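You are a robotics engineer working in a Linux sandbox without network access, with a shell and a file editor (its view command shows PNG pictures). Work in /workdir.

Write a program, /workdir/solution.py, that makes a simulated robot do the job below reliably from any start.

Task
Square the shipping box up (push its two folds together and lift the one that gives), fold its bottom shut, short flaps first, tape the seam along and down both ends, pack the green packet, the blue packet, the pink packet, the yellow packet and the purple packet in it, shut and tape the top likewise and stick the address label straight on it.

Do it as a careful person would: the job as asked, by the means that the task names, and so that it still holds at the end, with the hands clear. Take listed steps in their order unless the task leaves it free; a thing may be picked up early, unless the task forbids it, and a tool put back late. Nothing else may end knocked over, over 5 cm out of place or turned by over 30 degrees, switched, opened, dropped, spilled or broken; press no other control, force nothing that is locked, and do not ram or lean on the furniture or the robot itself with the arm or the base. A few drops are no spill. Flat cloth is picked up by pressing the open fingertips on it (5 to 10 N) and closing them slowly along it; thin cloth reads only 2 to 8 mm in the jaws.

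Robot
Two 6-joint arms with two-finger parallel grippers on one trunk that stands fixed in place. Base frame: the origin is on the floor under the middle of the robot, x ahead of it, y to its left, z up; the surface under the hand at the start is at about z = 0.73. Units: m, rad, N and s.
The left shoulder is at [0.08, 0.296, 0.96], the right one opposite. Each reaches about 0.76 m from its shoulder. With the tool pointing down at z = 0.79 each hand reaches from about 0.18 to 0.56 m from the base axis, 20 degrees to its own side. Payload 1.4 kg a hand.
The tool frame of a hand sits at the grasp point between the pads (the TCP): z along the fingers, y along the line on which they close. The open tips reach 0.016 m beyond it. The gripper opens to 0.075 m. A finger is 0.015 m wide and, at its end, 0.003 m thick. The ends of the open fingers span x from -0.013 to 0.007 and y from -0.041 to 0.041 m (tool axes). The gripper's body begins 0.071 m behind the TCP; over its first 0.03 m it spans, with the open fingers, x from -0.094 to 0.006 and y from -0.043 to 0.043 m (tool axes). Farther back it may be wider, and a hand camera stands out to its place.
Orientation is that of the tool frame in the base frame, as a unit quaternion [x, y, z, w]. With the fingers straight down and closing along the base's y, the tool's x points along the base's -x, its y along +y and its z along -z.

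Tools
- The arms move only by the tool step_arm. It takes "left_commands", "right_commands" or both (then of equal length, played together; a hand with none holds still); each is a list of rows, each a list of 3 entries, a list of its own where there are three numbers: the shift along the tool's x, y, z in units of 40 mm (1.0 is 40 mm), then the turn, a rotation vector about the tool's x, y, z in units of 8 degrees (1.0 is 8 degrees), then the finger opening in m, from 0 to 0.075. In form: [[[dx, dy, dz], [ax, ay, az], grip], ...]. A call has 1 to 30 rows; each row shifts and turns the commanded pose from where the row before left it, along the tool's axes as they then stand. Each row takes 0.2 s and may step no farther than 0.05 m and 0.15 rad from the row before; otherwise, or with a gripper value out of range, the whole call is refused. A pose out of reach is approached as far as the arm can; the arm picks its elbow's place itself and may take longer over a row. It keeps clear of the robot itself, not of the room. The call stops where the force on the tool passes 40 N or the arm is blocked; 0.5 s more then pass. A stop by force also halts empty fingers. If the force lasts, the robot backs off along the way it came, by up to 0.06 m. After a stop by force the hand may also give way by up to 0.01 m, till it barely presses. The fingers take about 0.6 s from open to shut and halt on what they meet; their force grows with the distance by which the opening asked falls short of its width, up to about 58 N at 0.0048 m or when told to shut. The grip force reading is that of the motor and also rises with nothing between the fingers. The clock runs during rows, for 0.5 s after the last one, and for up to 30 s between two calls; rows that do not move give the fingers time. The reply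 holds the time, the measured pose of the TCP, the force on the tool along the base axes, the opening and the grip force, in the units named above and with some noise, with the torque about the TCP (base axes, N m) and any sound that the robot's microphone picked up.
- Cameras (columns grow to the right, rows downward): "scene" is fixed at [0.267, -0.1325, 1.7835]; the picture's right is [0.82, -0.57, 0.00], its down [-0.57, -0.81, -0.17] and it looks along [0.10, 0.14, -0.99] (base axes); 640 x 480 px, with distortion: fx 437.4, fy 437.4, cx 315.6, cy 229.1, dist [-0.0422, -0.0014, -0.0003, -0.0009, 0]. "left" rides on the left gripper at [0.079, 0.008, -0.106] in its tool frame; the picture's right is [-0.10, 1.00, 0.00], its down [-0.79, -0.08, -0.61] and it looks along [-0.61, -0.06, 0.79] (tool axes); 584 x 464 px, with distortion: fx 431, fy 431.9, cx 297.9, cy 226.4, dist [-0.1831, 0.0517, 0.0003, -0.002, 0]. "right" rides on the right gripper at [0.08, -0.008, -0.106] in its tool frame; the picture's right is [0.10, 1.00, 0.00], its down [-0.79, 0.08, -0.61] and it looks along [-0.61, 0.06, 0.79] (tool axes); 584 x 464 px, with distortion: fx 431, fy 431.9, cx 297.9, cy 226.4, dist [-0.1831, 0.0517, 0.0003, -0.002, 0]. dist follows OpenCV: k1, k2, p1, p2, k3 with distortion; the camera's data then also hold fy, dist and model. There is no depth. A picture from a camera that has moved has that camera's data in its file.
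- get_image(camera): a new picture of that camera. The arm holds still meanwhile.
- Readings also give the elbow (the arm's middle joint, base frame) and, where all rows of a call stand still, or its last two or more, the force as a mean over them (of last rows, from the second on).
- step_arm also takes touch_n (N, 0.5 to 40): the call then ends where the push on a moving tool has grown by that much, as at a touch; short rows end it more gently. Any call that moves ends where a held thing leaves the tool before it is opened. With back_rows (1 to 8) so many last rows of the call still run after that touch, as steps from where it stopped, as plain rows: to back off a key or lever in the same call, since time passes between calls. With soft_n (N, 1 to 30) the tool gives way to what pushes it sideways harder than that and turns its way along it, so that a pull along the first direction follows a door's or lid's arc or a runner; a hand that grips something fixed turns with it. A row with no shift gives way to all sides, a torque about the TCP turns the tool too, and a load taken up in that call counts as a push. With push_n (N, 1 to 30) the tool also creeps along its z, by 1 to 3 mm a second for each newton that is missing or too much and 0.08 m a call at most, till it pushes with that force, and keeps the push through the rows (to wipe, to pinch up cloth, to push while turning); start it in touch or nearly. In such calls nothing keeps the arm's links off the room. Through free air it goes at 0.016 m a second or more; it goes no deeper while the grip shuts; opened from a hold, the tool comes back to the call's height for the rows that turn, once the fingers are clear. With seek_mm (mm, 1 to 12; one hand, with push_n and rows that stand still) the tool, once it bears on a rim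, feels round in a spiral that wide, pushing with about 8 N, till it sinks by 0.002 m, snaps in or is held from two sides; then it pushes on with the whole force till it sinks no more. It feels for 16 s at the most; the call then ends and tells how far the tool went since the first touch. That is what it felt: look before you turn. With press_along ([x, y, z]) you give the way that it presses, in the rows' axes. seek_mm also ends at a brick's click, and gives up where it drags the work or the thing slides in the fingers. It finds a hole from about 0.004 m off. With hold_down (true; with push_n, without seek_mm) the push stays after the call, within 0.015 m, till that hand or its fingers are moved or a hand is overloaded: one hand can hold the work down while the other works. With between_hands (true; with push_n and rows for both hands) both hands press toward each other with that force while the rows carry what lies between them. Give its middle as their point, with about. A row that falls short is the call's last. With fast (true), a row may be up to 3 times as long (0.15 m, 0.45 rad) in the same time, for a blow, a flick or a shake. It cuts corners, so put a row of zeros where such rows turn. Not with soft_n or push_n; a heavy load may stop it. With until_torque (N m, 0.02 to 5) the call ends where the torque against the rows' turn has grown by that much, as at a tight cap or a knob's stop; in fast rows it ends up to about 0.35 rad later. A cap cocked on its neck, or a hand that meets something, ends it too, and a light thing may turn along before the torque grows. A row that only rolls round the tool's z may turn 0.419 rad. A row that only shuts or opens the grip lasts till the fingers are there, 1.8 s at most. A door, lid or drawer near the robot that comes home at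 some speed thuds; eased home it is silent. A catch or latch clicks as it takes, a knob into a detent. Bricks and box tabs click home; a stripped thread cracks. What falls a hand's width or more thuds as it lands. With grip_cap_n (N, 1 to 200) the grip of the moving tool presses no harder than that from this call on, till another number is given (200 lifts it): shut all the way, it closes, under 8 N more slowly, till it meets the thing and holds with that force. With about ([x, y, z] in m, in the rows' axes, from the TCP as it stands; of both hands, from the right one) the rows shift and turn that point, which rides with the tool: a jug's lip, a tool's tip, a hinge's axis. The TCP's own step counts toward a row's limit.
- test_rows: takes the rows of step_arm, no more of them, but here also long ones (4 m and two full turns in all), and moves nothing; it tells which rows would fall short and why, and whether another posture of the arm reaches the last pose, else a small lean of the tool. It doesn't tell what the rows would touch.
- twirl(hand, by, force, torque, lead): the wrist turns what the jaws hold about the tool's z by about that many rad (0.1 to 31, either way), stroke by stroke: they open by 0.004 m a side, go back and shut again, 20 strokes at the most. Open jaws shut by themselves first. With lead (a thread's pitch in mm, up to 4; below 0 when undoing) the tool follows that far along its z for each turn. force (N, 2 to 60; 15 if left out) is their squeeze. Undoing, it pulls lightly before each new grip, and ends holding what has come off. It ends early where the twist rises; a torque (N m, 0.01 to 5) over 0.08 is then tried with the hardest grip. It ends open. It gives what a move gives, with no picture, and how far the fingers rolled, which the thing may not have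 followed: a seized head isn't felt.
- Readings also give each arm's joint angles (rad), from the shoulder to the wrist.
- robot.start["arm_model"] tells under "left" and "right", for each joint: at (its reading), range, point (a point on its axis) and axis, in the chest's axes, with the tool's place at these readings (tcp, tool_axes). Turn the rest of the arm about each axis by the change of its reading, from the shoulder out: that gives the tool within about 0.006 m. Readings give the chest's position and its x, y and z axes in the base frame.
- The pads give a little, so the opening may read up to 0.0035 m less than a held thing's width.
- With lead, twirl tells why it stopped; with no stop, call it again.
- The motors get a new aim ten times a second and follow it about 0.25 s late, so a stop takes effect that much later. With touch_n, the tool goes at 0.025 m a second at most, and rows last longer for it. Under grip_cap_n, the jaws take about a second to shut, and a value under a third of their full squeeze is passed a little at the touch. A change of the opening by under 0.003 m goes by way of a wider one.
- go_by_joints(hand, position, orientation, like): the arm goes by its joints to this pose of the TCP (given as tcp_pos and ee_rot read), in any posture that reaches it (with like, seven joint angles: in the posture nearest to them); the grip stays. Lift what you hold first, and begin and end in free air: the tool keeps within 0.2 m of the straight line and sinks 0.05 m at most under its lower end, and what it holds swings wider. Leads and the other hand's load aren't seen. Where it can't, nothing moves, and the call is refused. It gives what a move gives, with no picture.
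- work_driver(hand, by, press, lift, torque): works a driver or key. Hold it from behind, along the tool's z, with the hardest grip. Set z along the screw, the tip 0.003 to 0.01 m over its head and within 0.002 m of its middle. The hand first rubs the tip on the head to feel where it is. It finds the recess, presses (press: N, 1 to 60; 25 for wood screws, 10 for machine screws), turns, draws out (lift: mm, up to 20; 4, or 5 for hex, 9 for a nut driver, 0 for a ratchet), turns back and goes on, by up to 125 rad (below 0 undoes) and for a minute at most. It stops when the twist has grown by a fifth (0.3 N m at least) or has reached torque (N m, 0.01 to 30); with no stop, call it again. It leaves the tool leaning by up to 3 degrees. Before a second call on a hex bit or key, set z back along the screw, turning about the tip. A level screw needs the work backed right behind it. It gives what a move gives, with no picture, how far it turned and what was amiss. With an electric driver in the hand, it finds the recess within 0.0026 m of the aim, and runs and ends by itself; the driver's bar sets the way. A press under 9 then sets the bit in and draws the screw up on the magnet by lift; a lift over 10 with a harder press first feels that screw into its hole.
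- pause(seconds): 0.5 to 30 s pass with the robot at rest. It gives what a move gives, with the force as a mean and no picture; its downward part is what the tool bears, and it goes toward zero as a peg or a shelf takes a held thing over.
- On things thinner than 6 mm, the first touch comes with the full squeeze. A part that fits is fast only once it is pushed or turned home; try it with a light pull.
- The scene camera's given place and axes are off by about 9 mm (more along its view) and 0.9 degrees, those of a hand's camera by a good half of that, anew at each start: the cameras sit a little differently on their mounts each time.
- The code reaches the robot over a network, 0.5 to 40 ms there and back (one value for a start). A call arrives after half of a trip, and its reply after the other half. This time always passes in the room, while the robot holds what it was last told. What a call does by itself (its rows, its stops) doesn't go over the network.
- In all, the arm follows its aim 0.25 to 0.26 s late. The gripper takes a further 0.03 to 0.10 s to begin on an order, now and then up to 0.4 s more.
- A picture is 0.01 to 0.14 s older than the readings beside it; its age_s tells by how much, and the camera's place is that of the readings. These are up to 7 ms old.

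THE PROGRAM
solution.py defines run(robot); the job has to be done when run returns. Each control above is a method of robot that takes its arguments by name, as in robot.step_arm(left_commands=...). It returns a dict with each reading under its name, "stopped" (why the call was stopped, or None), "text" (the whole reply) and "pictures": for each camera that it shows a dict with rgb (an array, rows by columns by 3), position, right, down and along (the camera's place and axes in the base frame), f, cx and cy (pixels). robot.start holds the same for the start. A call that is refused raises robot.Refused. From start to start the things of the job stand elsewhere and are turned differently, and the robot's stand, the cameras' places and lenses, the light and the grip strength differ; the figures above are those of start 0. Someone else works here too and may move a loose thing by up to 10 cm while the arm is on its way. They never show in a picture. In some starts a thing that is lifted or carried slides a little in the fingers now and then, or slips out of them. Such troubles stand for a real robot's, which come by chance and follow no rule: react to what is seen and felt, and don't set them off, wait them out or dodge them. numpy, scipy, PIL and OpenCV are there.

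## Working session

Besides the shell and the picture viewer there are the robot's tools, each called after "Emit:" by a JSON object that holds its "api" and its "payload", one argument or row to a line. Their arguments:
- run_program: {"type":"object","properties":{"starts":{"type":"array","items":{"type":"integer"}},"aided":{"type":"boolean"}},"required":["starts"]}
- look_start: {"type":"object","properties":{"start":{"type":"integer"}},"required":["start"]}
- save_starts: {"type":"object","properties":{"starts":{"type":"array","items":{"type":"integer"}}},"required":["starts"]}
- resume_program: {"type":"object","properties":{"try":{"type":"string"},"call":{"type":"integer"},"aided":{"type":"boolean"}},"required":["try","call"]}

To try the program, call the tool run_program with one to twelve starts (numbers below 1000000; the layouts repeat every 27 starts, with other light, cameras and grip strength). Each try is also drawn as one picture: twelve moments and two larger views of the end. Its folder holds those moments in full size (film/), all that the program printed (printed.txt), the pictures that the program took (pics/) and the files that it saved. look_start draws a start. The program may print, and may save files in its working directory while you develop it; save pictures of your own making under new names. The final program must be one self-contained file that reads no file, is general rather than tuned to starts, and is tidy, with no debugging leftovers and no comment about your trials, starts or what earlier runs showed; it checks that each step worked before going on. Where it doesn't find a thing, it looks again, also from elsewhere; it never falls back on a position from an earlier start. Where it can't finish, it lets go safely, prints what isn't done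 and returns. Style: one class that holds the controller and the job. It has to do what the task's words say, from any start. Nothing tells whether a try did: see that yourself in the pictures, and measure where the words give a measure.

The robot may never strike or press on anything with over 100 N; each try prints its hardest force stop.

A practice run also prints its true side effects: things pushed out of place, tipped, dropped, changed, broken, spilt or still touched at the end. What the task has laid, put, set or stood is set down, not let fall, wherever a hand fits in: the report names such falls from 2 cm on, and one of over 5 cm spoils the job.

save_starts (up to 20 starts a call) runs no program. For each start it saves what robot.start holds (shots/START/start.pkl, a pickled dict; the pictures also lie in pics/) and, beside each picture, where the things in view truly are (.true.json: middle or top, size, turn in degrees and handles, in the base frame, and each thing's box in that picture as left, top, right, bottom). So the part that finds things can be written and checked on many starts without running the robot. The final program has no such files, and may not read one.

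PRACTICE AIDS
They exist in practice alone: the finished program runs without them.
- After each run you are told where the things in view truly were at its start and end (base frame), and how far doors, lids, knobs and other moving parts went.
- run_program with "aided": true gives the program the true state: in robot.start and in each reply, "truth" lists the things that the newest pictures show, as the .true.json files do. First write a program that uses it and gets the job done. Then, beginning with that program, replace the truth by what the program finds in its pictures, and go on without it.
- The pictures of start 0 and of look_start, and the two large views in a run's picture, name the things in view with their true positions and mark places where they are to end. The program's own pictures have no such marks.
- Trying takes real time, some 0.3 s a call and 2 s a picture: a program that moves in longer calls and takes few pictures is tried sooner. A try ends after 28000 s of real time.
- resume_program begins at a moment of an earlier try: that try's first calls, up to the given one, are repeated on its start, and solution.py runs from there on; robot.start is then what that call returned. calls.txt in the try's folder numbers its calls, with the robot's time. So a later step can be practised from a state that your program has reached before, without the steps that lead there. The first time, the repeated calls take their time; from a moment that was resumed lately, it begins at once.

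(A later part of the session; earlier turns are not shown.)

```bash
cd /workdir; wc -l src/*.py; cat src/00_head.py src/10_arm.py
```

```text
  170 src/00_head.py
  105 src/10_arm.py
  117 src/20_move.py
  193 src/25_room.py
  189 src/30_calib.py
  145 src/35_see.py
   18 src/40_box.py
   76 src/42_find.py
   82 src/45_square.py
   82 src/50_turn.py
  112 src/55_flaps.py
   94 src/60_gun.py
   60 src/65_tape.py
  120 src/70_pack.py
   58 src/75_label.py
 1621 total
"""Square up, tape, pack, close and label a shipping box with two soft six-joint arms."""
from collections import namedtuple
from functools import lru_cache, partial

import cv2
import numpy as np
from scipy.spatial.distance import cdist
from scipy.spatial.transform import Rotation

HANDS = ("left", "right")
SIDE = {"left": 1.0, "right": -1.0}
OTHER = {"left": "right", "right": "left"}
JOINTS = [0, 1, 3, 4, 5, 6]
X, Y, Z = np.eye(3)
CORNERS = np.array([(u, v, w) for u in (-1, 1) for v in (-1, 1) for w in (-1, 1)], float)
OPEN = 0.075
TABLE = 0.73
ARM_ROOT, SHOULDER = np.array([0.06, 0.3, 0.0]), 0.02  # the left arm's upright axis from the chest; the shoulder from it
LINKS = np.array([[0.0, 0.0, 0.264], [-0.06, 0.0, 0.245], [0.0, 0.0, 0.074]])  # of an arm that points straight up
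WRIST_TO_TCP = np.array([0.044, 0.0, 0.1662])
FINGER = np.array([(0.012, -0.0045, 0.02), (0.012, 0.0105, 0.02), (-0.02, -0.0045, 0.02), (0.012, 0.0245, -0.06),
                   (-0.07, -0.0045, -0.07), (0.012, -0.0045, -0.07), (-0.07, 0.0525, -0.07)])  # a hull round a shut finger
STIFFNESS = np.array([80.0, 80.0, 80.0, 10.0, 10.0, 10.0])  # N m per rad
MOST_STRAIN = 0.5  # rad by which the aim may be turned beyond the hand
MOST_LAG = 0.08  # how far the aim may stay beyond the hand before the arm counts as blocked
FRICTION = np.array([0.005, 0.012, 0.0125, 0.009, 0.008, 0.007])  # rad by which a joint trails its aim

# Postures (joint readings, the same for both arms): out of the way, and a tour that shows every joint's offset.
PARK = np.array([-0.45, -0.5, 1.9, 1.1, 1.57, 0.0])
TOUR = np.array([[0.0, -0.5, 1.9, 1.2, 1.5, -1.7], [0.7, -0.1, 2.4, 0.1, 2.2, -1.7], [0.9, 0.7, 1.2, 1.1, 2.3, -1.8],
                 [0.7, 0.7, 1.1, 0.9, 1.4, -1.3], [-0.1, 0.7, 1.4, 1.2, 0.8, -0.1], [0.4, 0.0, 2.3, 0.0, 0.8, 1.8],
                 [-0.1, 0.5, 1.4, 1.4, 0.8, 1.8], [0.9, 0.5, 1.1, 1.3, 1.8, 1.6], [0.3, 0.0, 1.7, 1.3, 1.5, 0.3]])

# A waypoint: the TCP, the tool's axes, the opening (None keeps it) and the force (and torque) to push with.
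Way = namedtuple("Way", "place rot opening push", defaults=(None, (0.0, 0.0, 0.0)))

# The outcome of a search: how roomy the best route is, the route, its joint readings and its parameters.
Choice = namedtuple("Choice", "score route path values")

# The box. Its axes run along the seam, from the front wall to the back wall, and from the bottom to the top.
# Walls are in the order left, right, front, back; flaps[0] are the bottom's angles (0 open, 90 shut), flaps[1] the top's.
Box = namedtuple("Box", "centre rot skew flaps")
LENGTH, WIDTH, CARD, FLAP = 0.24, 0.17, 0.0035, 0.086
END = LENGTH / 2 + CARD
HALF_HEIGHT = np.array([0.047, 0.047, 0.0505, 0.0505])
REACH = (0.066, 0.066, 0.071, 0.071)  # how far from its crease a flap is pushed
SPREAD = 0.055  # the opening with which one hand holds both long flaps
CREASE = ([0, 16, 60, 100, 150], [0, 1.9, 2.1, 1.7, 1.1])  # a flap's angle, and its moment in N m per m of crease
FLOOR = TABLE + 2 * CARD

PACKETS = {"green": (0.08, 0.05, 0.032), "blue": (0.082, 0.052, 0.03), "pink": (0.068, 0.044, 0.024),
           "yellow": (0.075, 0.046, 0.028), "purple": (0.074, 0.05, 0.024)}
# The short flaps stay shut only if they are bent far down inside, so the packets lie in two layers across the box's middle.
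# A slot is a place along the seam, across it and above the floor, and a turn from the seam.
SLOTS = {"green": (0.0, 0.008, 0.0, 0), "blue": (0.0, -0.055, 0.0, 0), "pink": (0.0, 0.002, 0.0, 0),
         "yellow": (0.0, 0.041, 0.032, 90), "purple": (0.0, -0.041, 0.03, 90)}
BITE = 0.014  # how far below a packet's top the fingertips go

LABEL = np.array([0.114, 0.076])
PINCH = 0.015  # how much of the label's end the fingers take

# The tape gun lying on its side: x to its nose, z up, from the middle of its outline.
ROLLER, ROLLER_RADIUS = np.array([0.139, -0.051, 0.0]), 0.012
ROLL, ROLL_RADIUS = np.array([0.035, 0.008, 0.0]), 0.054
HANDLE = np.array([-0.055, -0.0175, -0.019])  # where the fingertips go
BACKWARD_LEAN = 8.0
TAIL = 0.055  # how far the tape goes down the end walls
WALL_PRESS, TOP_PRESS = 4.7, 6.0  # enough to stick the tape, too little to twist the gun in the jaws
LAST_TILT, CUT_TILT = -52.0, -28.0  # on the far wall the blade stands clear at the first and bites at the second
GUN_MASS, GUN_BALANCE, GUN_HEIGHT = 0.47, np.array([-0.01, -0.005, 0.0]), 0.029

# The palest colours that count fully, as the logarithms of red and of blue over green, against the table's grey.
HUES = {"green": (-0.24, -0.19), "blue": (-0.15, 0.13), "pink": (0.16, 0.057), "yellow": (0.05, -0.36), "purple": (0.06, 0.11),
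        "box": (0.11, -0.19), "gun": (0.5, -0.075)}
CELL = 0.003  # of a plan: a picture as it falls on a level plane, rows along x and columns along y
PLAN_X, PLAN_Y = np.arange(0.05, 0.95, CELL), np.arange(-0.45, 0.85, CELL)

# Solid things are blocks: a centre, axes and half sizes. A loose thing has them in its own frame, whose origin
# is so high, and is known by the outline of its coloured parts.
UPRIGHT = np.eye(3)
FIXED = [(np.array([0.5, 0.0, TABLE - 0.5]), UPRIGHT, np.array([2.0, 2.0, 0.5])),
         (np.array([0.055, 0.0, 0.85]), UPRIGHT, np.array([0.115, 0.41, 0.04]))]
HEIGHTS = {name: TABLE + size[2] / 2 for name, size in PACKETS.items()} | {"gun": TABLE + GUN_HEIGHT, "label": TABLE + 0.075}
SOLIDS = {name: [(np.zeros(3), UPRIGHT, np.array(size) / 2)] for name, size in PACKETS.items()} | {
    "label": [((0.026, 0.0, -0.0375), UPRIGHT, (0.059, 0.06, 0.0375)), ((-0.028, 0.0, 0.0), UPRIGHT, (0.029, 0.038, 0.001))],
    "gun": [((-0.093, -0.017, 0.0), UPRIGHT, (0.062, 0.012, 0.016)), (ROLL, UPRIGHT, (ROLL_RADIUS, ROLL_RADIUS, GUN_HEIGHT)),
            ((0.115, -0.03, 0.0), UPRIGHT, (0.038, 0.033, GUN_HEIGHT))]}
OUTLINES = SOLIDS | {
    "label": [(np.zeros(3), UPRIGHT, (*LABEL / 2, 0.0003))],
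    "gun": [((-0.09, -0.0175, 0.0), UPRIGHT, (0.063, 0.009, 0.015))] + [
        (ROLL + Z * (GUN_HEIGHT - 0.002), Rotation.from_euler("z", yaw, degrees=True).as_matrix(), (0.0365, 0.0065, 0.001))
        for yaw in range(0, 180, 20)]}
BERTH = 0.016  # the room that moving parts want around them


class Setback(Exception):
    """A step can't be done as things stand."""


class OutOfReach(Setback):
    """The robot has ended a move short of its goal without touching anything."""


def unit(v):
    v = np.asarray(v, float)
    return v / np.sqrt(v @ v)


def turn(vector):
    """Rotation matrix of a rotation vector."""
    return cv2.Rodrigues(np.asarray(vector, float))[0]


def spun(axis, angles):
    """Rotation matrices about the x, y or z axis (0, 1, 2)."""
    out, i, k = np.zeros(np.shape(angles) + (3, 3)), (axis + 1) % 3, (axis + 2) % 3
    cos, sin = np.cos(angles), np.sin(angles)
    out[..., axis, axis], out[..., i, i], out[..., k, k], out[..., k, i], out[..., i, k] = 1, cos, cos, sin, -sin
    return out


def about(axis, degrees):
    return turn(unit(axis) * np.radians(degrees))


def turn_of(matrix):
    """Rotation vector of a rotation matrix."""
    return Rotation.from_matrix(matrix).as_rotvec()


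def axes(z, y):
    """Tool axes with the fingers along z, closing as nearly as possible along y."""
    z = unit(z)
    y = unit(y - z * np.dot(y, z))
    return np.array([cross(y, z), y, z]).T


def leaning(forward, leftward, spin=0.0):
    """Tool axes with the fingers down, leaning toward +x and +y and spun about the vertical by so many degrees."""
    return axes([np.tan(np.radians(forward)), np.tan(np.radians(leftward)), -1], about(Z, spin) @ Y)


def heading(v):
    return np.degrees(np.arctan2(v[1], v[0]))


def touch(point, rot, opening=None, push=(0.0, 0.0, 0.0)):
    """The waypoint that brings the fingertips to a point."""
    return Way(point - rot[:, 2] * 0.015, rot, opening, np.array(push, float))


def skew(v):
    out = np.zeros(v.shape[:-1] + (3, 3))
    out[..., 2, 1], out[..., 0, 2], out[..., 1, 0] = v[..., 0], v[..., 1], v[..., 2]
    return out - np.swapaxes(out, -1, -2)


def cross(a, b):
    return a[..., [1, 2, 0]] * b[..., [2, 0, 1]] - a[..., [2, 0, 1]] * b[..., [1, 2, 0]]


def stack(blocks):
    return tuple(np.array(part) for part in zip(*blocks))


def placed(blocks, centre, rot):
    """Blocks that are given in a thing's own frame, in the base frame."""
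    return [(centre + rot @ middle, rot @ own, np.array(half)) for middle, own, half in blocks]


class BoxPacker:
    """Controller and job. Poses are true poses in a frame level with the table; joints are as the motors read them."""

    def __init__(self, robot):
        self.robot = robot
        self.state = robot.start
        self.base = (np.array(self.state["chest axes"]).T, np.array(self.state["chest position"]))
        self.low, self.high = np.array(self.state["arm_model"]["left"]["range"])[JOINTS].T
        self.low[2] = 0.4  # short of the straight elbow
        self.offset = {hand: np.zeros(6) for hand in HANDS}
        self.aim = {hand: self.joints(hand) for hand in HANDS}
        self.goal = dict(self.aim)
        self.lead = {hand: np.zeros(6) for hand in HANDS}
        self.push = {hand: np.zeros(6) for hand in HANDS}
        self.grip = dict.fromkeys(HANDS, OPEN)
        self.load = dict.fromkeys(HANDS)
        self.cargo = {hand: np.zeros((0, 5)) for hand in HANDS}
        self.adrift = set()
        self.random = np.random.default_rng(0)
        self.fixed, self.box, self.things, self.packed = list(FIXED), None, {}, {}
        self.mount, self.lens = {}, {}
        for name, picture in self.state["pictures"].items():
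            place = np.array(picture["position"])
            rot = Rotation.from_matrix(np.column_stack([picture[k] for k in ("right", "down", "along")])).as_matrix()
            if name in HANDS:
                tcp, tool = self.forward(name, self.joints(name))[:2]
                place, rot = tool.T @ (place - tcp), tool.T @ rot
            self.mount[name] = (place, rot)
            self.lens[name] = (np.array([[picture["f"], 0, picture["cx"]], [0, picture["fy"], picture["cy"]], [0, 0, 1]]),
                               np.array(picture["dist"], float))

    # ---------------------------------------------------------------- kinematics (for one posture or a stack)

    def forward(self, hand, q):
        """TCP, tool axes, and a point and the direction of each joint's axis."""
        side, (chest, origin) = SIDE[hand], self.base
        plane = chest @ spun(2, -side * q[..., 0])
        links = plane[..., None, :, :] @ spun(1, np.cumsum(q[..., 1:4], -1))
        tool = links[..., 2, :, :] @ spun(0, side * (np.pi / 2 - q[..., 4])) @ spun(2, -side * q[..., 5])
        points, spins = np.zeros(q.shape + (3,)), np.empty(q.shape + (3,))
        points[..., 0, :] = origin + chest @ (ARM_ROOT * [1, side, 1])
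        points[..., 1, :] = plane[..., 0] * SHOULDER
        points[..., 2:5, :] = (links @ LINKS[:, :, None])[..., 0]
        points = np.cumsum(points, -2)
        spins[..., 0, :], spins[..., 1:4, :] = -side * chest[:, 2], plane[..., None, :, 1]
        spins[..., 4, :], spins[..., 5, :] = -side * links[..., 2, :, 0], -side * tool[..., 2]
        return points[..., 5, :] + tool @ WRIST_TO_TCP, tool, points, spins

    def sag(self, hand, q):
        """How far the links lie from the motors' readings under their own weight and the load."""
        tcp, rot, points, spins = self.forward(hand, q)
        mass, centre = self.load[hand] or (0.0, np.zeros(3))
        masses = np.array([0.0, 1.3, 0.9, 0.45, 0.35, 0.75 + mass])
        last = tcp + rot @ (0.75 * np.array([-0.035, 0, -0.095]) + mass * centre) / masses[5]
        centres = np.concatenate([(points[..., :5, :] + points[..., 1:, :]) / 2, last[..., None, :]], -2)
        beyond = np.triu(np.ones((6, 6))) * masses
        lever = beyond @ centres - beyond.sum(1)[:, None] * points
        torque = 9.81 * (spins[..., 1] * lever[..., 0] - spins[..., 0] * lever[..., 1]) * [0, 1, 1, 1, 1, 1]
        return np.radians(torque * [0, 0.04, 0.04, 0.25, 0.25, 0.25] + 0.15 * np.tanh(torque / 0.05))

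    def true_joints(self, hand, q):
        return q + self.offset[hand] + self.sag(hand, q)

    def pose_at(self, hand, q):
        return self.forward(hand, self.true_joints(hand, q))[:2]

    def joints(self, hand):
        return np.array(self.state[hand + "_joint angles"])[JOINTS]

    def pose(self, hand):
        """Where the hand truly is."""
        return self.pose_at(hand, self.joints(hand))

    def target(self, hand):
        """Where the hand was last sent."""
        return self.pose_at(hand, self.goal[hand])

    def inverse(self, hand, place, rot):
        """Elbow-up joint readings for a pose; they leave their range the more, the farther it is out of reach."""
        side, (chest, origin) = SIDE[hand], self.base
        wrist = (place - rot @ WRIST_TO_TCP - origin) @ chest - ARM_ROOT * [1, side, 1]
        yaw = np.arctan2(wrist[..., 1], wrist[..., 0])
        tool = spun(2, -yaw) @ chest.T @ rot
        pitch = np.arctan2(-tool[..., 2, 2], tool[..., 0, 2]) + np.pi / 2
        out = np.hypot(wrist[..., 0], wrist[..., 1]) - SHOULDER - LINKS[2, 2] * np.sin(pitch)
        up = wrist[..., 2] - LINKS[2, 2] * np.cos(pitch)
        upper, fore = np.linalg.norm(LINKS[:2], axis=1)
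        stretch = (out ** 2 + up ** 2 - upper ** 2 - fore ** 2) / (2 * upper * fore)
        bend = np.arccos(np.clip(stretch, -1, 1)) - np.maximum(stretch - 1, 0)
        shoulder = np.arctan2(out, up) - np.arctan2(fore * np.sin(bend), upper + fore * np.cos(bend))
        elbow = bend - np.arctan2(LINKS[1, 0], LINKS[1, 2])
        q = np.stack([-side * yaw, shoulder, elbow, pitch - shoulder - elbow, np.arccos(np.clip(-side * tool[..., 1, 2], -1, 1)),
                      -side * np.arctan2(tool[..., 1, 0], tool[..., 1, 1])], -1)
        return q - self.offset[hand] - self.sag(hand, q)

    def slack(self, q):
        """How far the joints are from the nearest end of their range."""
        return np.minimum(q - self.low, self.high - q).min()

    def posture(self, hand, place, rot):
        q = self.inverse(hand, place, rot)
        if self.slack(q) < 0.03:
            raise Setback("a pose is out of the %s arm's reach" % hand)
        return q
```

```bash
cd /workdir; ls src dev; cat src/2*.py
```

```text
dev:
ba.py
ba2.py
cal.pkl
core.py
dry.py
e1.py
e10.py
e11.py
e12.py
e13.py
e14.py
e15.py
e16.py
e17.py
e18.py
e19.py
e2.py
e20.py
e21.py
e3.py
e30.py
e4.py
e5.py
e6.py
e7.py
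e8.py
e9.py
e_cal.py
fitk.py
harness.py
kin.py
lib.py
mk.py
mk.sh
mkcal.py
mont.py
plot.py
t_a.py
t_anchor.py
t_b.py
t_c.py
t_cal.py
t_fit2.py
t_fric.py
t_g.py
t_label.py
t_pack.py
t_pick.py
t_place.py
t_poses.py
t_short.py
t_tape.py
t_tape2.py
tour27.pkl
tour28.pkl
tour32.pkl
tour34.pkl
tour37.pkl
tour42.pkl
tour47.pkl
tour48.pkl
tour52.pkl
tours.py
views16.pkl
views2.pkl
views7.pkl
views9.pkl

src:
00_head.py
10_arm.py
20_move.py
25_room.py
30_calib.py
35_see.py
40_box.py
42_find.py
45_square.py
50_turn.py
55_flaps.py
60_gun.py
65_tape.py
70_pack.py
75_label.py
    # ---------------------------------------------------------------- motion

    def wrench_map(self, hand, q):
        """Joint torques per force and torque at the TCP, and the wrench that bears the hand's load."""
        tcp, rot, points, spins = self.forward(hand, q + self.offset[hand])
        mass, centre = self.load[hand] or (0.0, np.zeros(3))
        weight = 9.81 * mass * Z
        return np.hstack([cross(spins, tcp - points), spins]), np.r_[weight, cross(rot @ centre, weight)]

    def effort(self, hand, arm=np.zeros(3)):
        """The force with which the hand pushes, so far from the TCP, from how far its joints trail their aim."""
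        q = self.joints(hand)
        jac, load = self.wrench_map(hand, q)
        torque = STIFFNESS * (self.aim[hand] - q - 0.7 * self.lead[hand]) - jac @ load
        trust = 1 / (STIFFNESS * FRICTION)
        return np.linalg.lstsq((jac[:, :3] + jac[:, 3:] @ skew(arm)) * trust[:, None], torque * trust, rcond=None)[0]

    def bear_down(self, hand, way, force):
        """The waypoint with the fingertips pressing down with a force, or with as much of it as the arm can keep up."""
        jac = self.wrench_map(hand, self.inverse(hand, *way[:2]))[0][:, :3]
        push = -Z * min(force, MOST_LAG / np.linalg.norm(jac.T @ (jac[:, 2] / STIFFNESS)))
        return way._replace(push=np.r_[push, cross(way.rot[:, 2] * 0.015, push)])

    def send(self, tracks, **options):
        """Play tracks (hand -> a row each of joints, opening and push)."""
        count = max(len(track) for track in tracks.values())
        for first in range(0, count, 30):
            commands = {}
            for hand, track in tracks.items():
                place, rot = self.forward(hand, self.aim[hand])[:2]
                rows = []
                for i in range(first, min(count, first + 30)):
                    q, self.grip[hand], self.push[hand] = track[min(i, len(track) - 1)]
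                    self.lead[hand] = np.clip(self.lead[hand] + 4 * (q - self.goal[hand]), -FRICTION, FRICTION)
                    jac, load = self.wrench_map(hand, q)
                    strain = jac @ (self.push[hand] + load) / STIFFNESS
                    strain *= min(1.0, MOST_STRAIN / (np.linalg.norm(jac[:, 3:].T @ strain) + 1e-9))
                    aim = np.clip(q + self.lead[hand] + strain, self.low + 0.02, self.high - 0.02)
                    while True:
                        new_place, new_rot = self.forward(hand, aim)[:2]
                        shift, twist = rot.T @ (new_place - place), turn_of(rot.T @ new_rot)
                        if np.linalg.norm(shift) < 0.049 and np.linalg.norm(twist) < 0.148:
                            break
                        aim = aim + 0.15 * (self.aim[hand] - aim)
                    self.goal[hand], self.aim[hand] = q, aim
                    rows.append([(shift / 0.04).tolist(), (np.degrees(twist) / 8).tolist(), float(self.grip[hand])])
                    place, rot = new_place, new_rot
                commands[hand + "_commands"] = rows
            self.state = self.robot.step_arm(**commands, **options)
            if self.state["stopped"] or "out of reach" in self.state["text"]:
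                for hand in tracks:
                    self.goal[hand], self.aim[hand] = self.joints(hand), self.joints(hand)
                    self.lead[hand], self.push[hand] = np.zeros(6), np.zeros(6)
                self.adrift |= set(tracks)
                raise Setback(self.state["stopped"]) if self.state["stopped"] else OutOfReach("a pose is out of reach")

    def resync(self):
        """After a stop the robot's aim is known only roughly. In free air, set it anew."""
        for hand in sorted(self.adrift):
            place, rot = self.forward(hand, self.aim[hand])[:2]
            back = np.array(self.state["chest axes"]).T @ self.base[0].T
            place = self.state["chest position"] + back @ (place - self.base[1])
            try:
                self.state = self.robot.go_by_joints(hand=hand, position=place.tolist(),
                                                     orientation=Rotation.from_matrix(back @ rot).as_quat().tolist(),
                                                     like=self.state[hand + "_joint angles"])
                self.adrift.discard(hand)
            except self.robot.Refused:
                pass

    @staticmethod
    def rows_between(a, b, speed):
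        """How many rows it takes from one pose to another."""
        return max(np.linalg.norm(b[0] - a[0]) / min(0.042, speed * 0.2),
                   np.linalg.norm(turn_of(a[1].T @ b[1])) / min(0.13, speed * 0.8 + 0.03))

    def swing(self, speed=0.2, **paths):
        """Go through joint readings, or lists of them, on straight lines in joint space."""
        self.resync()
        tracks = {}
        for hand, path in paths.items():
            here, rows = self.goal[hand], []
            for there in np.reshape(path, (-1, 6)):
                shares = np.linspace(0, 1, 13)
                poses = [self.forward(hand, here + (there - here) * share) for share in shares]
                clock = np.cumsum([0] + [self.rows_between(a, b, speed) + 1e-6 for a, b in zip(poses, poses[1:])])
                rows += [here + (there - here) * np.interp(t, clock, shares) for t in np.linspace(0, clock[-1], int(clock[-1]) + 2)[1:]]
                rows.append(there)
                here = there
            tracks[hand] = [(q, self.grip[hand], np.zeros(6)) for q in rows[:-1]]
        self.send(tracks)

    def move(self, speed=0.1, wait=0, options=None, **routes):
        """Move one hand or both on straight lines through a waypoint or a list of them."""
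        routes = {hand: route if isinstance(route, list) else [route] for hand, route in routes.items()}
        here = {hand: Way(*self.target(hand), self.grip[hand], self.push[hand]) for hand in routes}
        tracks = {hand: [] for hand in routes}
        for k in range(max(len(route) for route in routes.values())):
            there, count = {}, 1
            for hand, route in routes.items():
                way = Way(*route[min(k, len(route) - 1)])
                there[hand] = way._replace(opening=here[hand].opening if way.opening is None else way.opening,
                                           push=np.r_[way.push, np.zeros(3)][:6])
                count = max(count, self.rows_between(here[hand], way, speed),
                            np.linalg.norm((there[hand].push - here[hand].push)[:3]) / (1 + 10 * speed))
            for hand in routes:
                a, b = here[hand], there[hand]
                twist = turn_of(a.rot.T @ b.rot)
                tracks[hand] += [(self.posture(hand, a.place + (b.place - a.place) * share, a.rot @ turn(twist * share)),
                                  b.opening, a.push + (b.push - a.push) * share)
                                 for share in np.linspace(0, 1, int(np.ceil(count)) + 1)[1:]]
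            here = there
        self.send({hand: track + track[-1:] * wait for hand, track in tracks.items()}, **(options or {}))

    def fingers(self, wait=3, options=None, **openings):
        self.send({hand: [(self.goal[hand], opening, self.push[hand])] * wait for hand, opening in openings.items()},
                         **(options or {}))

    # ---------------------------------------------------------------- clearance

    @staticmethod
    @lru_cache(maxsize=None)
    def hand_shape(opening):
        """Balls on a gripper and its camera, in the tool frame: x, y, z, radius and the room that each wants at work."""
        points = []
        for z in (0.015, 0.005, -0.005, -0.02, -0.04, -0.055):
            back = np.interp(-z, [-0.015, 0, 0.02, 0.04, 0.055], [0.006, 0.019, 0.038, 0.06, 0.092])
            thick = np.interp(-z, [-0.015, 0, 0.02, 0.04, 0.055], [0.002, 0.005, 0.012, 0.022, 0.028])
            points += [(x, s * (opening / 2 + y), z) for x in np.linspace(0.005, -back, 2 + int(back / 0.025))
                       for s in (1, -1) for y in (0, thick)]
        wide = max(0.047, opening / 2 + 0.028)
        points += [(x, y, z) for x in np.linspace(0.006, -0.094, 5) for y in np.linspace(-wide, wide, 5) for z in (-0.064, -0.09)]
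        points += [(x, y, z) for x in (0.06, 0.08, 0.1) for y in (-0.025, 0, 0.025) for z in (-0.1, -0.122, -0.145)]
        balls = [(*point, 0.0) for point in points] + [(x, 0, -0.125, 0.01) for x in (0.0, 0.02, 0.04)]
        balls = np.array(balls + [(-0.045, 0, z, 0.032) for z in (-0.11, -0.13, -0.15, -0.17, -0.2)])
        return np.c_[balls, np.minimum(BERTH, 0.17 * (0.008 - balls[:, 2]))]

    def body(self, hand, q, opening=None):
        """The balls of an arm, its gripper and its cargo in the base frame."""
        tcp, rot, points, spins = self.forward(hand, q + self.offset[hand])
        balls = np.vstack([self.hand_shape(round(self.grip[hand] if opening is None else opening, 3)), self.cargo[hand]])
        balls[:, :3] = tcp + balls[:, :3] @ rot.T
        shares, fore = np.linspace(0, 1, 7)[:, None], points[3] - points[2]
        knee = points[2] + 0.057 * fore - 0.231 * cross(spins[2], fore)
        links = np.vstack([points[1] + (points[2] - points[1]) * shares[3:], knee + (points[3] - knee) * shares, points[4],
                           (points[2] + knee) / 2 + spins[2] * [[0.025], [-0.025]]])
        motor = points[[4, 4, 3]] + SIDE[hand] * spins[4] * [[0.035], [0.07], [0.045]]
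        return np.vstack([balls, np.c_[links, np.full((len(links), 2), [0.04, BERTH])], np.c_[motor, np.full((3, 2), [0.033, BERTH])]])

    def solids(self, box=None, but=()):
        """Everything solid; the box may be given in another state."""
        found = self.fixed + [block for name, pose in self.things.items() if name not in but for block in placed(SOLIDS[name], *pose)]
        box = box or self.box
        if "box" not in but and box:
            found += self.panels(box) + [block for name, (centre, rot) in self.packed.items() if name not in but
                                         for block in placed(SOLIDS[name], box.centre + box.rot @ centre, box.rot @ rot)]
        return found

    def blocks(self, box=None, but=()):
        return stack(self.solids(box, but))

    @staticmethod
    def gaps(points, blocks):
        """Signed distance of each point from the nearest block."""
        centres, rots, halves = blocks
        beyond = np.abs((points - centres[:, None]) @ rots) - halves[:, None]
        return (np.sqrt((np.maximum(beyond, 0) ** 2).sum(-1)) + np.minimum(beyond.max(-1), 0)).min(0)

    def room(self, balls, blocks, other=None, at_work=True):
        """The least share of its wanted room that any ball has from blocks, and from the other arm's balls."""
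        want = balls[:, 4] if at_work else np.full(len(balls), BERTH)
        share = ((self.gaps(balls[:, :3], blocks) - balls[:, 3])[want > 0] / want[want > 0]).min()
        apart = np.inf if other is None else ((cdist(balls[:, :3], other[:, :3]) - other[:, 3]).min(1) - balls[:, 3]).min()
        return np.array([share, apart / (2 * BERTH)])

    def rate(self, hand, route, scenes, others=None, floor=-np.inf):
        """How much room a route leaves, to things and to the joints' ends; the route and its joint readings."""
        path = self.inverse(hand, np.array([way.place for way in route]), np.array([way.rot for way in route]))
        score = min(1.5, self.slack(path) / 0.12)
        for k in self.random.permutation(len(route)):
            if score <= floor:
                break
            score = min(score, *self.room(self.body(hand, path[k], route[k].opening), scenes[k], others and others[k]))
        return score, route, path

    def box_room(self, states, but=()):
        """The share of its wanted room that the box has in the last of some states; on the way it may keep the room it has."""
        scene = stack(self.solids(but=["box", *but])[1:])
        shares = [min(self.gaps(self.edge_points(self.panels(box), 0.025)[0], scene).min(), box.centre[0] - self.edge - 0.05) / BERTH
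                  for box in states]
        return min(shares[-1], min(shares) + max(0.5, 1.1 - shares[0]))

    def best_of(self, judge, low, high, first=None, tries=300, enough=1.0, cost=0.0):
        """Search between low and high for the values that a judge rates highest. It may give up on values below a floor.

        Each value may have a cost per unit by which it differs from the first guess.
        """
        low, high = np.array(low, float), np.array(high, float)
        first = (low + high) / 2 if first is None else np.clip(first, low, high)
        best = []
        for i in range(tries):
            if i == 0:
                guess = first
            elif i < tries / 4:
                guess = self.random.uniform(low, high)
            else:
                parent = best[self.random.integers(len(best) if i < 0.75 * tries else 1)].values
                guess = np.clip(parent + (high - low) * self.random.normal(0, 0.15 - 0.13 * i / tries, len(low)), low, high)
            price = np.sum(cost * np.abs(guess - first))
            floor = best[4].score + price if i > 4 else -np.inf
            if floor < enough:
                score, route, path = judge(floor, *guess)
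                best = sorted(best + [Choice(min(score, enough) - price, route, path, guess)], key=lambda choice: -choice.score)[:5]
            if best[0].score >= enough:
                break
        return best[0]

    def choose(self, hand, make, low, high, scenes=None, others=None, **search):
        """The roomiest route that make() builds from values between low and high."""
        scenes = scenes or [self.blocks()] * 20
        return self.best_of(lambda floor, *values: self.rate(hand, make(*values), scenes, others, floor), low, high, **search)

    def find_way(self, hand, goal, openings, apart):
        """Joint readings that lead to a goal round whatever is in the way, keeping so much room from the other arm."""
        scene, other = self.blocks(), self.body(OTHER[hand], self.goal[OTHER[hand]])
        reach = np.array([1.0, 1.0, 0.9, 0.6, 0.5, 0.3])

        def room(q):
            return np.min([self.room(self.body(hand, q, gap), scene, other, False) for gap in openings], 0) / [1.5, apart]

        def nearby(q, spread):
            return np.clip(q + self.random.normal(0, spread, 6) / reach, self.low + 0.1, self.high - 0.1)

        def back_out(q):
            branch = [q]
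            while room(branch[-1]).min() < 1 and len(branch) < 12:
                branch.append(max([branch[-1]] + [nearby(branch[-1], 0.012) for _ in range(25)], key=lambda q: np.minimum(room(q), 1.1).sum()))
            return branch

        trees = [[back_out(q)] for q in (self.goal[hand], goal)]
        marks = np.array(trees[0][0] + trees[1][0])
        tight = np.array([room(q) for q in marks]) - 0.1

        def free(a, b):
            count = int(np.linalg.norm((b - a) * reach) / 0.03) + 1
            for share in self.random.permutation(count) + 1:
                q = a + (b - a) * share / count
                if (room(q) < np.minimum(1, (tight + 3.3 * np.linalg.norm((marks - q) * reach, axis=1)[:, None]).min(0))).any():
                    return False
            return True

        def length(path):
            return np.linalg.norm(np.diff(path, axis=0) * reach, axis=1).sum()

        path = trees[0][0] + trees[1][0][::-1] if free(trees[0][0][-1], trees[1][0][-1]) else None
        for i in range(3000):
            if path:
                break
            grown, far = trees[i % 2], trees[1 - i % 2]
            centre = grown[self.random.integers(len(grown))][-1] if i % 3 else (grown[0][-1] + far[0][-1]) / 2
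            q = nearby(centre, self.random.uniform(0.03, 0.4))
            branch = min(grown, key=lambda branch: length([branch[-1], q]))
            if free(branch[-1], q):
                grown.append(branch + [q])
                meet = min(far, key=lambda branch: length([branch[-1], q]))
                if free(q, meet[-1]):
                    path = (grown[-1] + meet[::-1])[::1 if i % 2 == 0 else -1]
        if not path:
            raise Setback("no free way for the %s arm" % hand)
        for i in range(30 + 5 * len(path)):
            if len(path) == 2:
                break
            k = self.random.integers(1, len(path) - 1)
            between = path[k - 1] + (path[k + 1] - path[k - 1]) * self.random.uniform()
            moved = path[k] + (between - path[k]) * self.random.uniform(0.1, 0.7) * (self.random.uniform(size=6) < 0.6)
            if free(path[k - 1], path[k + 1]):
                del path[k]
            elif length([path[k - 1], moved, path[k + 1]]) < length(path[k - 1:k + 2]) and free(path[k - 1], moved) \
                    and free(moved, path[k + 1]):
                path[k] = moved
        return path[1:]

    def travel(self, hand, goal, opening=None, speed=0.2):
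        """Go to joint readings through free air. If the robot finds the way too near its other arm, take a wider one."""
        opening = self.grip[hand] if opening is None else opening
        if np.abs(goal - self.goal[hand]).max() < 1e-3 and opening == self.grip[hand]:
            return
        for apart in (1.8, 2.6, 3.4):
            path = self.find_way(hand, goal, {self.grip[hand], opening}, apart)
            self.grip[hand] = opening
            try:
                return self.swing(speed, **{hand: path})
            except OutOfReach:
                continue
        raise Setback("the %s arm can't get there" % hand)


    def approach(self, **choices):
        """Bring one hand or both to the starts of their routes; an idle arm that is in the way is parked."""
        hand, choice = next(iter(choices.items()))
        other, path = self.body(OTHER[hand], self.goal[OTHER[hand]]), choice.path[:1 if len(choices) > 1 else None]
        if not self.push[OTHER[hand]].any() and min(self.room(self.body(hand, q), stack(FIXED), other)[1] for q in path) < 2.5:
            self.travel(OTHER[hand], PARK)
        for hand, choice in choices.items():
            self.travel(hand, choice.path[0], choice.route[0].opening)

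    @staticmethod
    def check(condition, trouble):
        if not condition:
            raise Setback(trouble)
```

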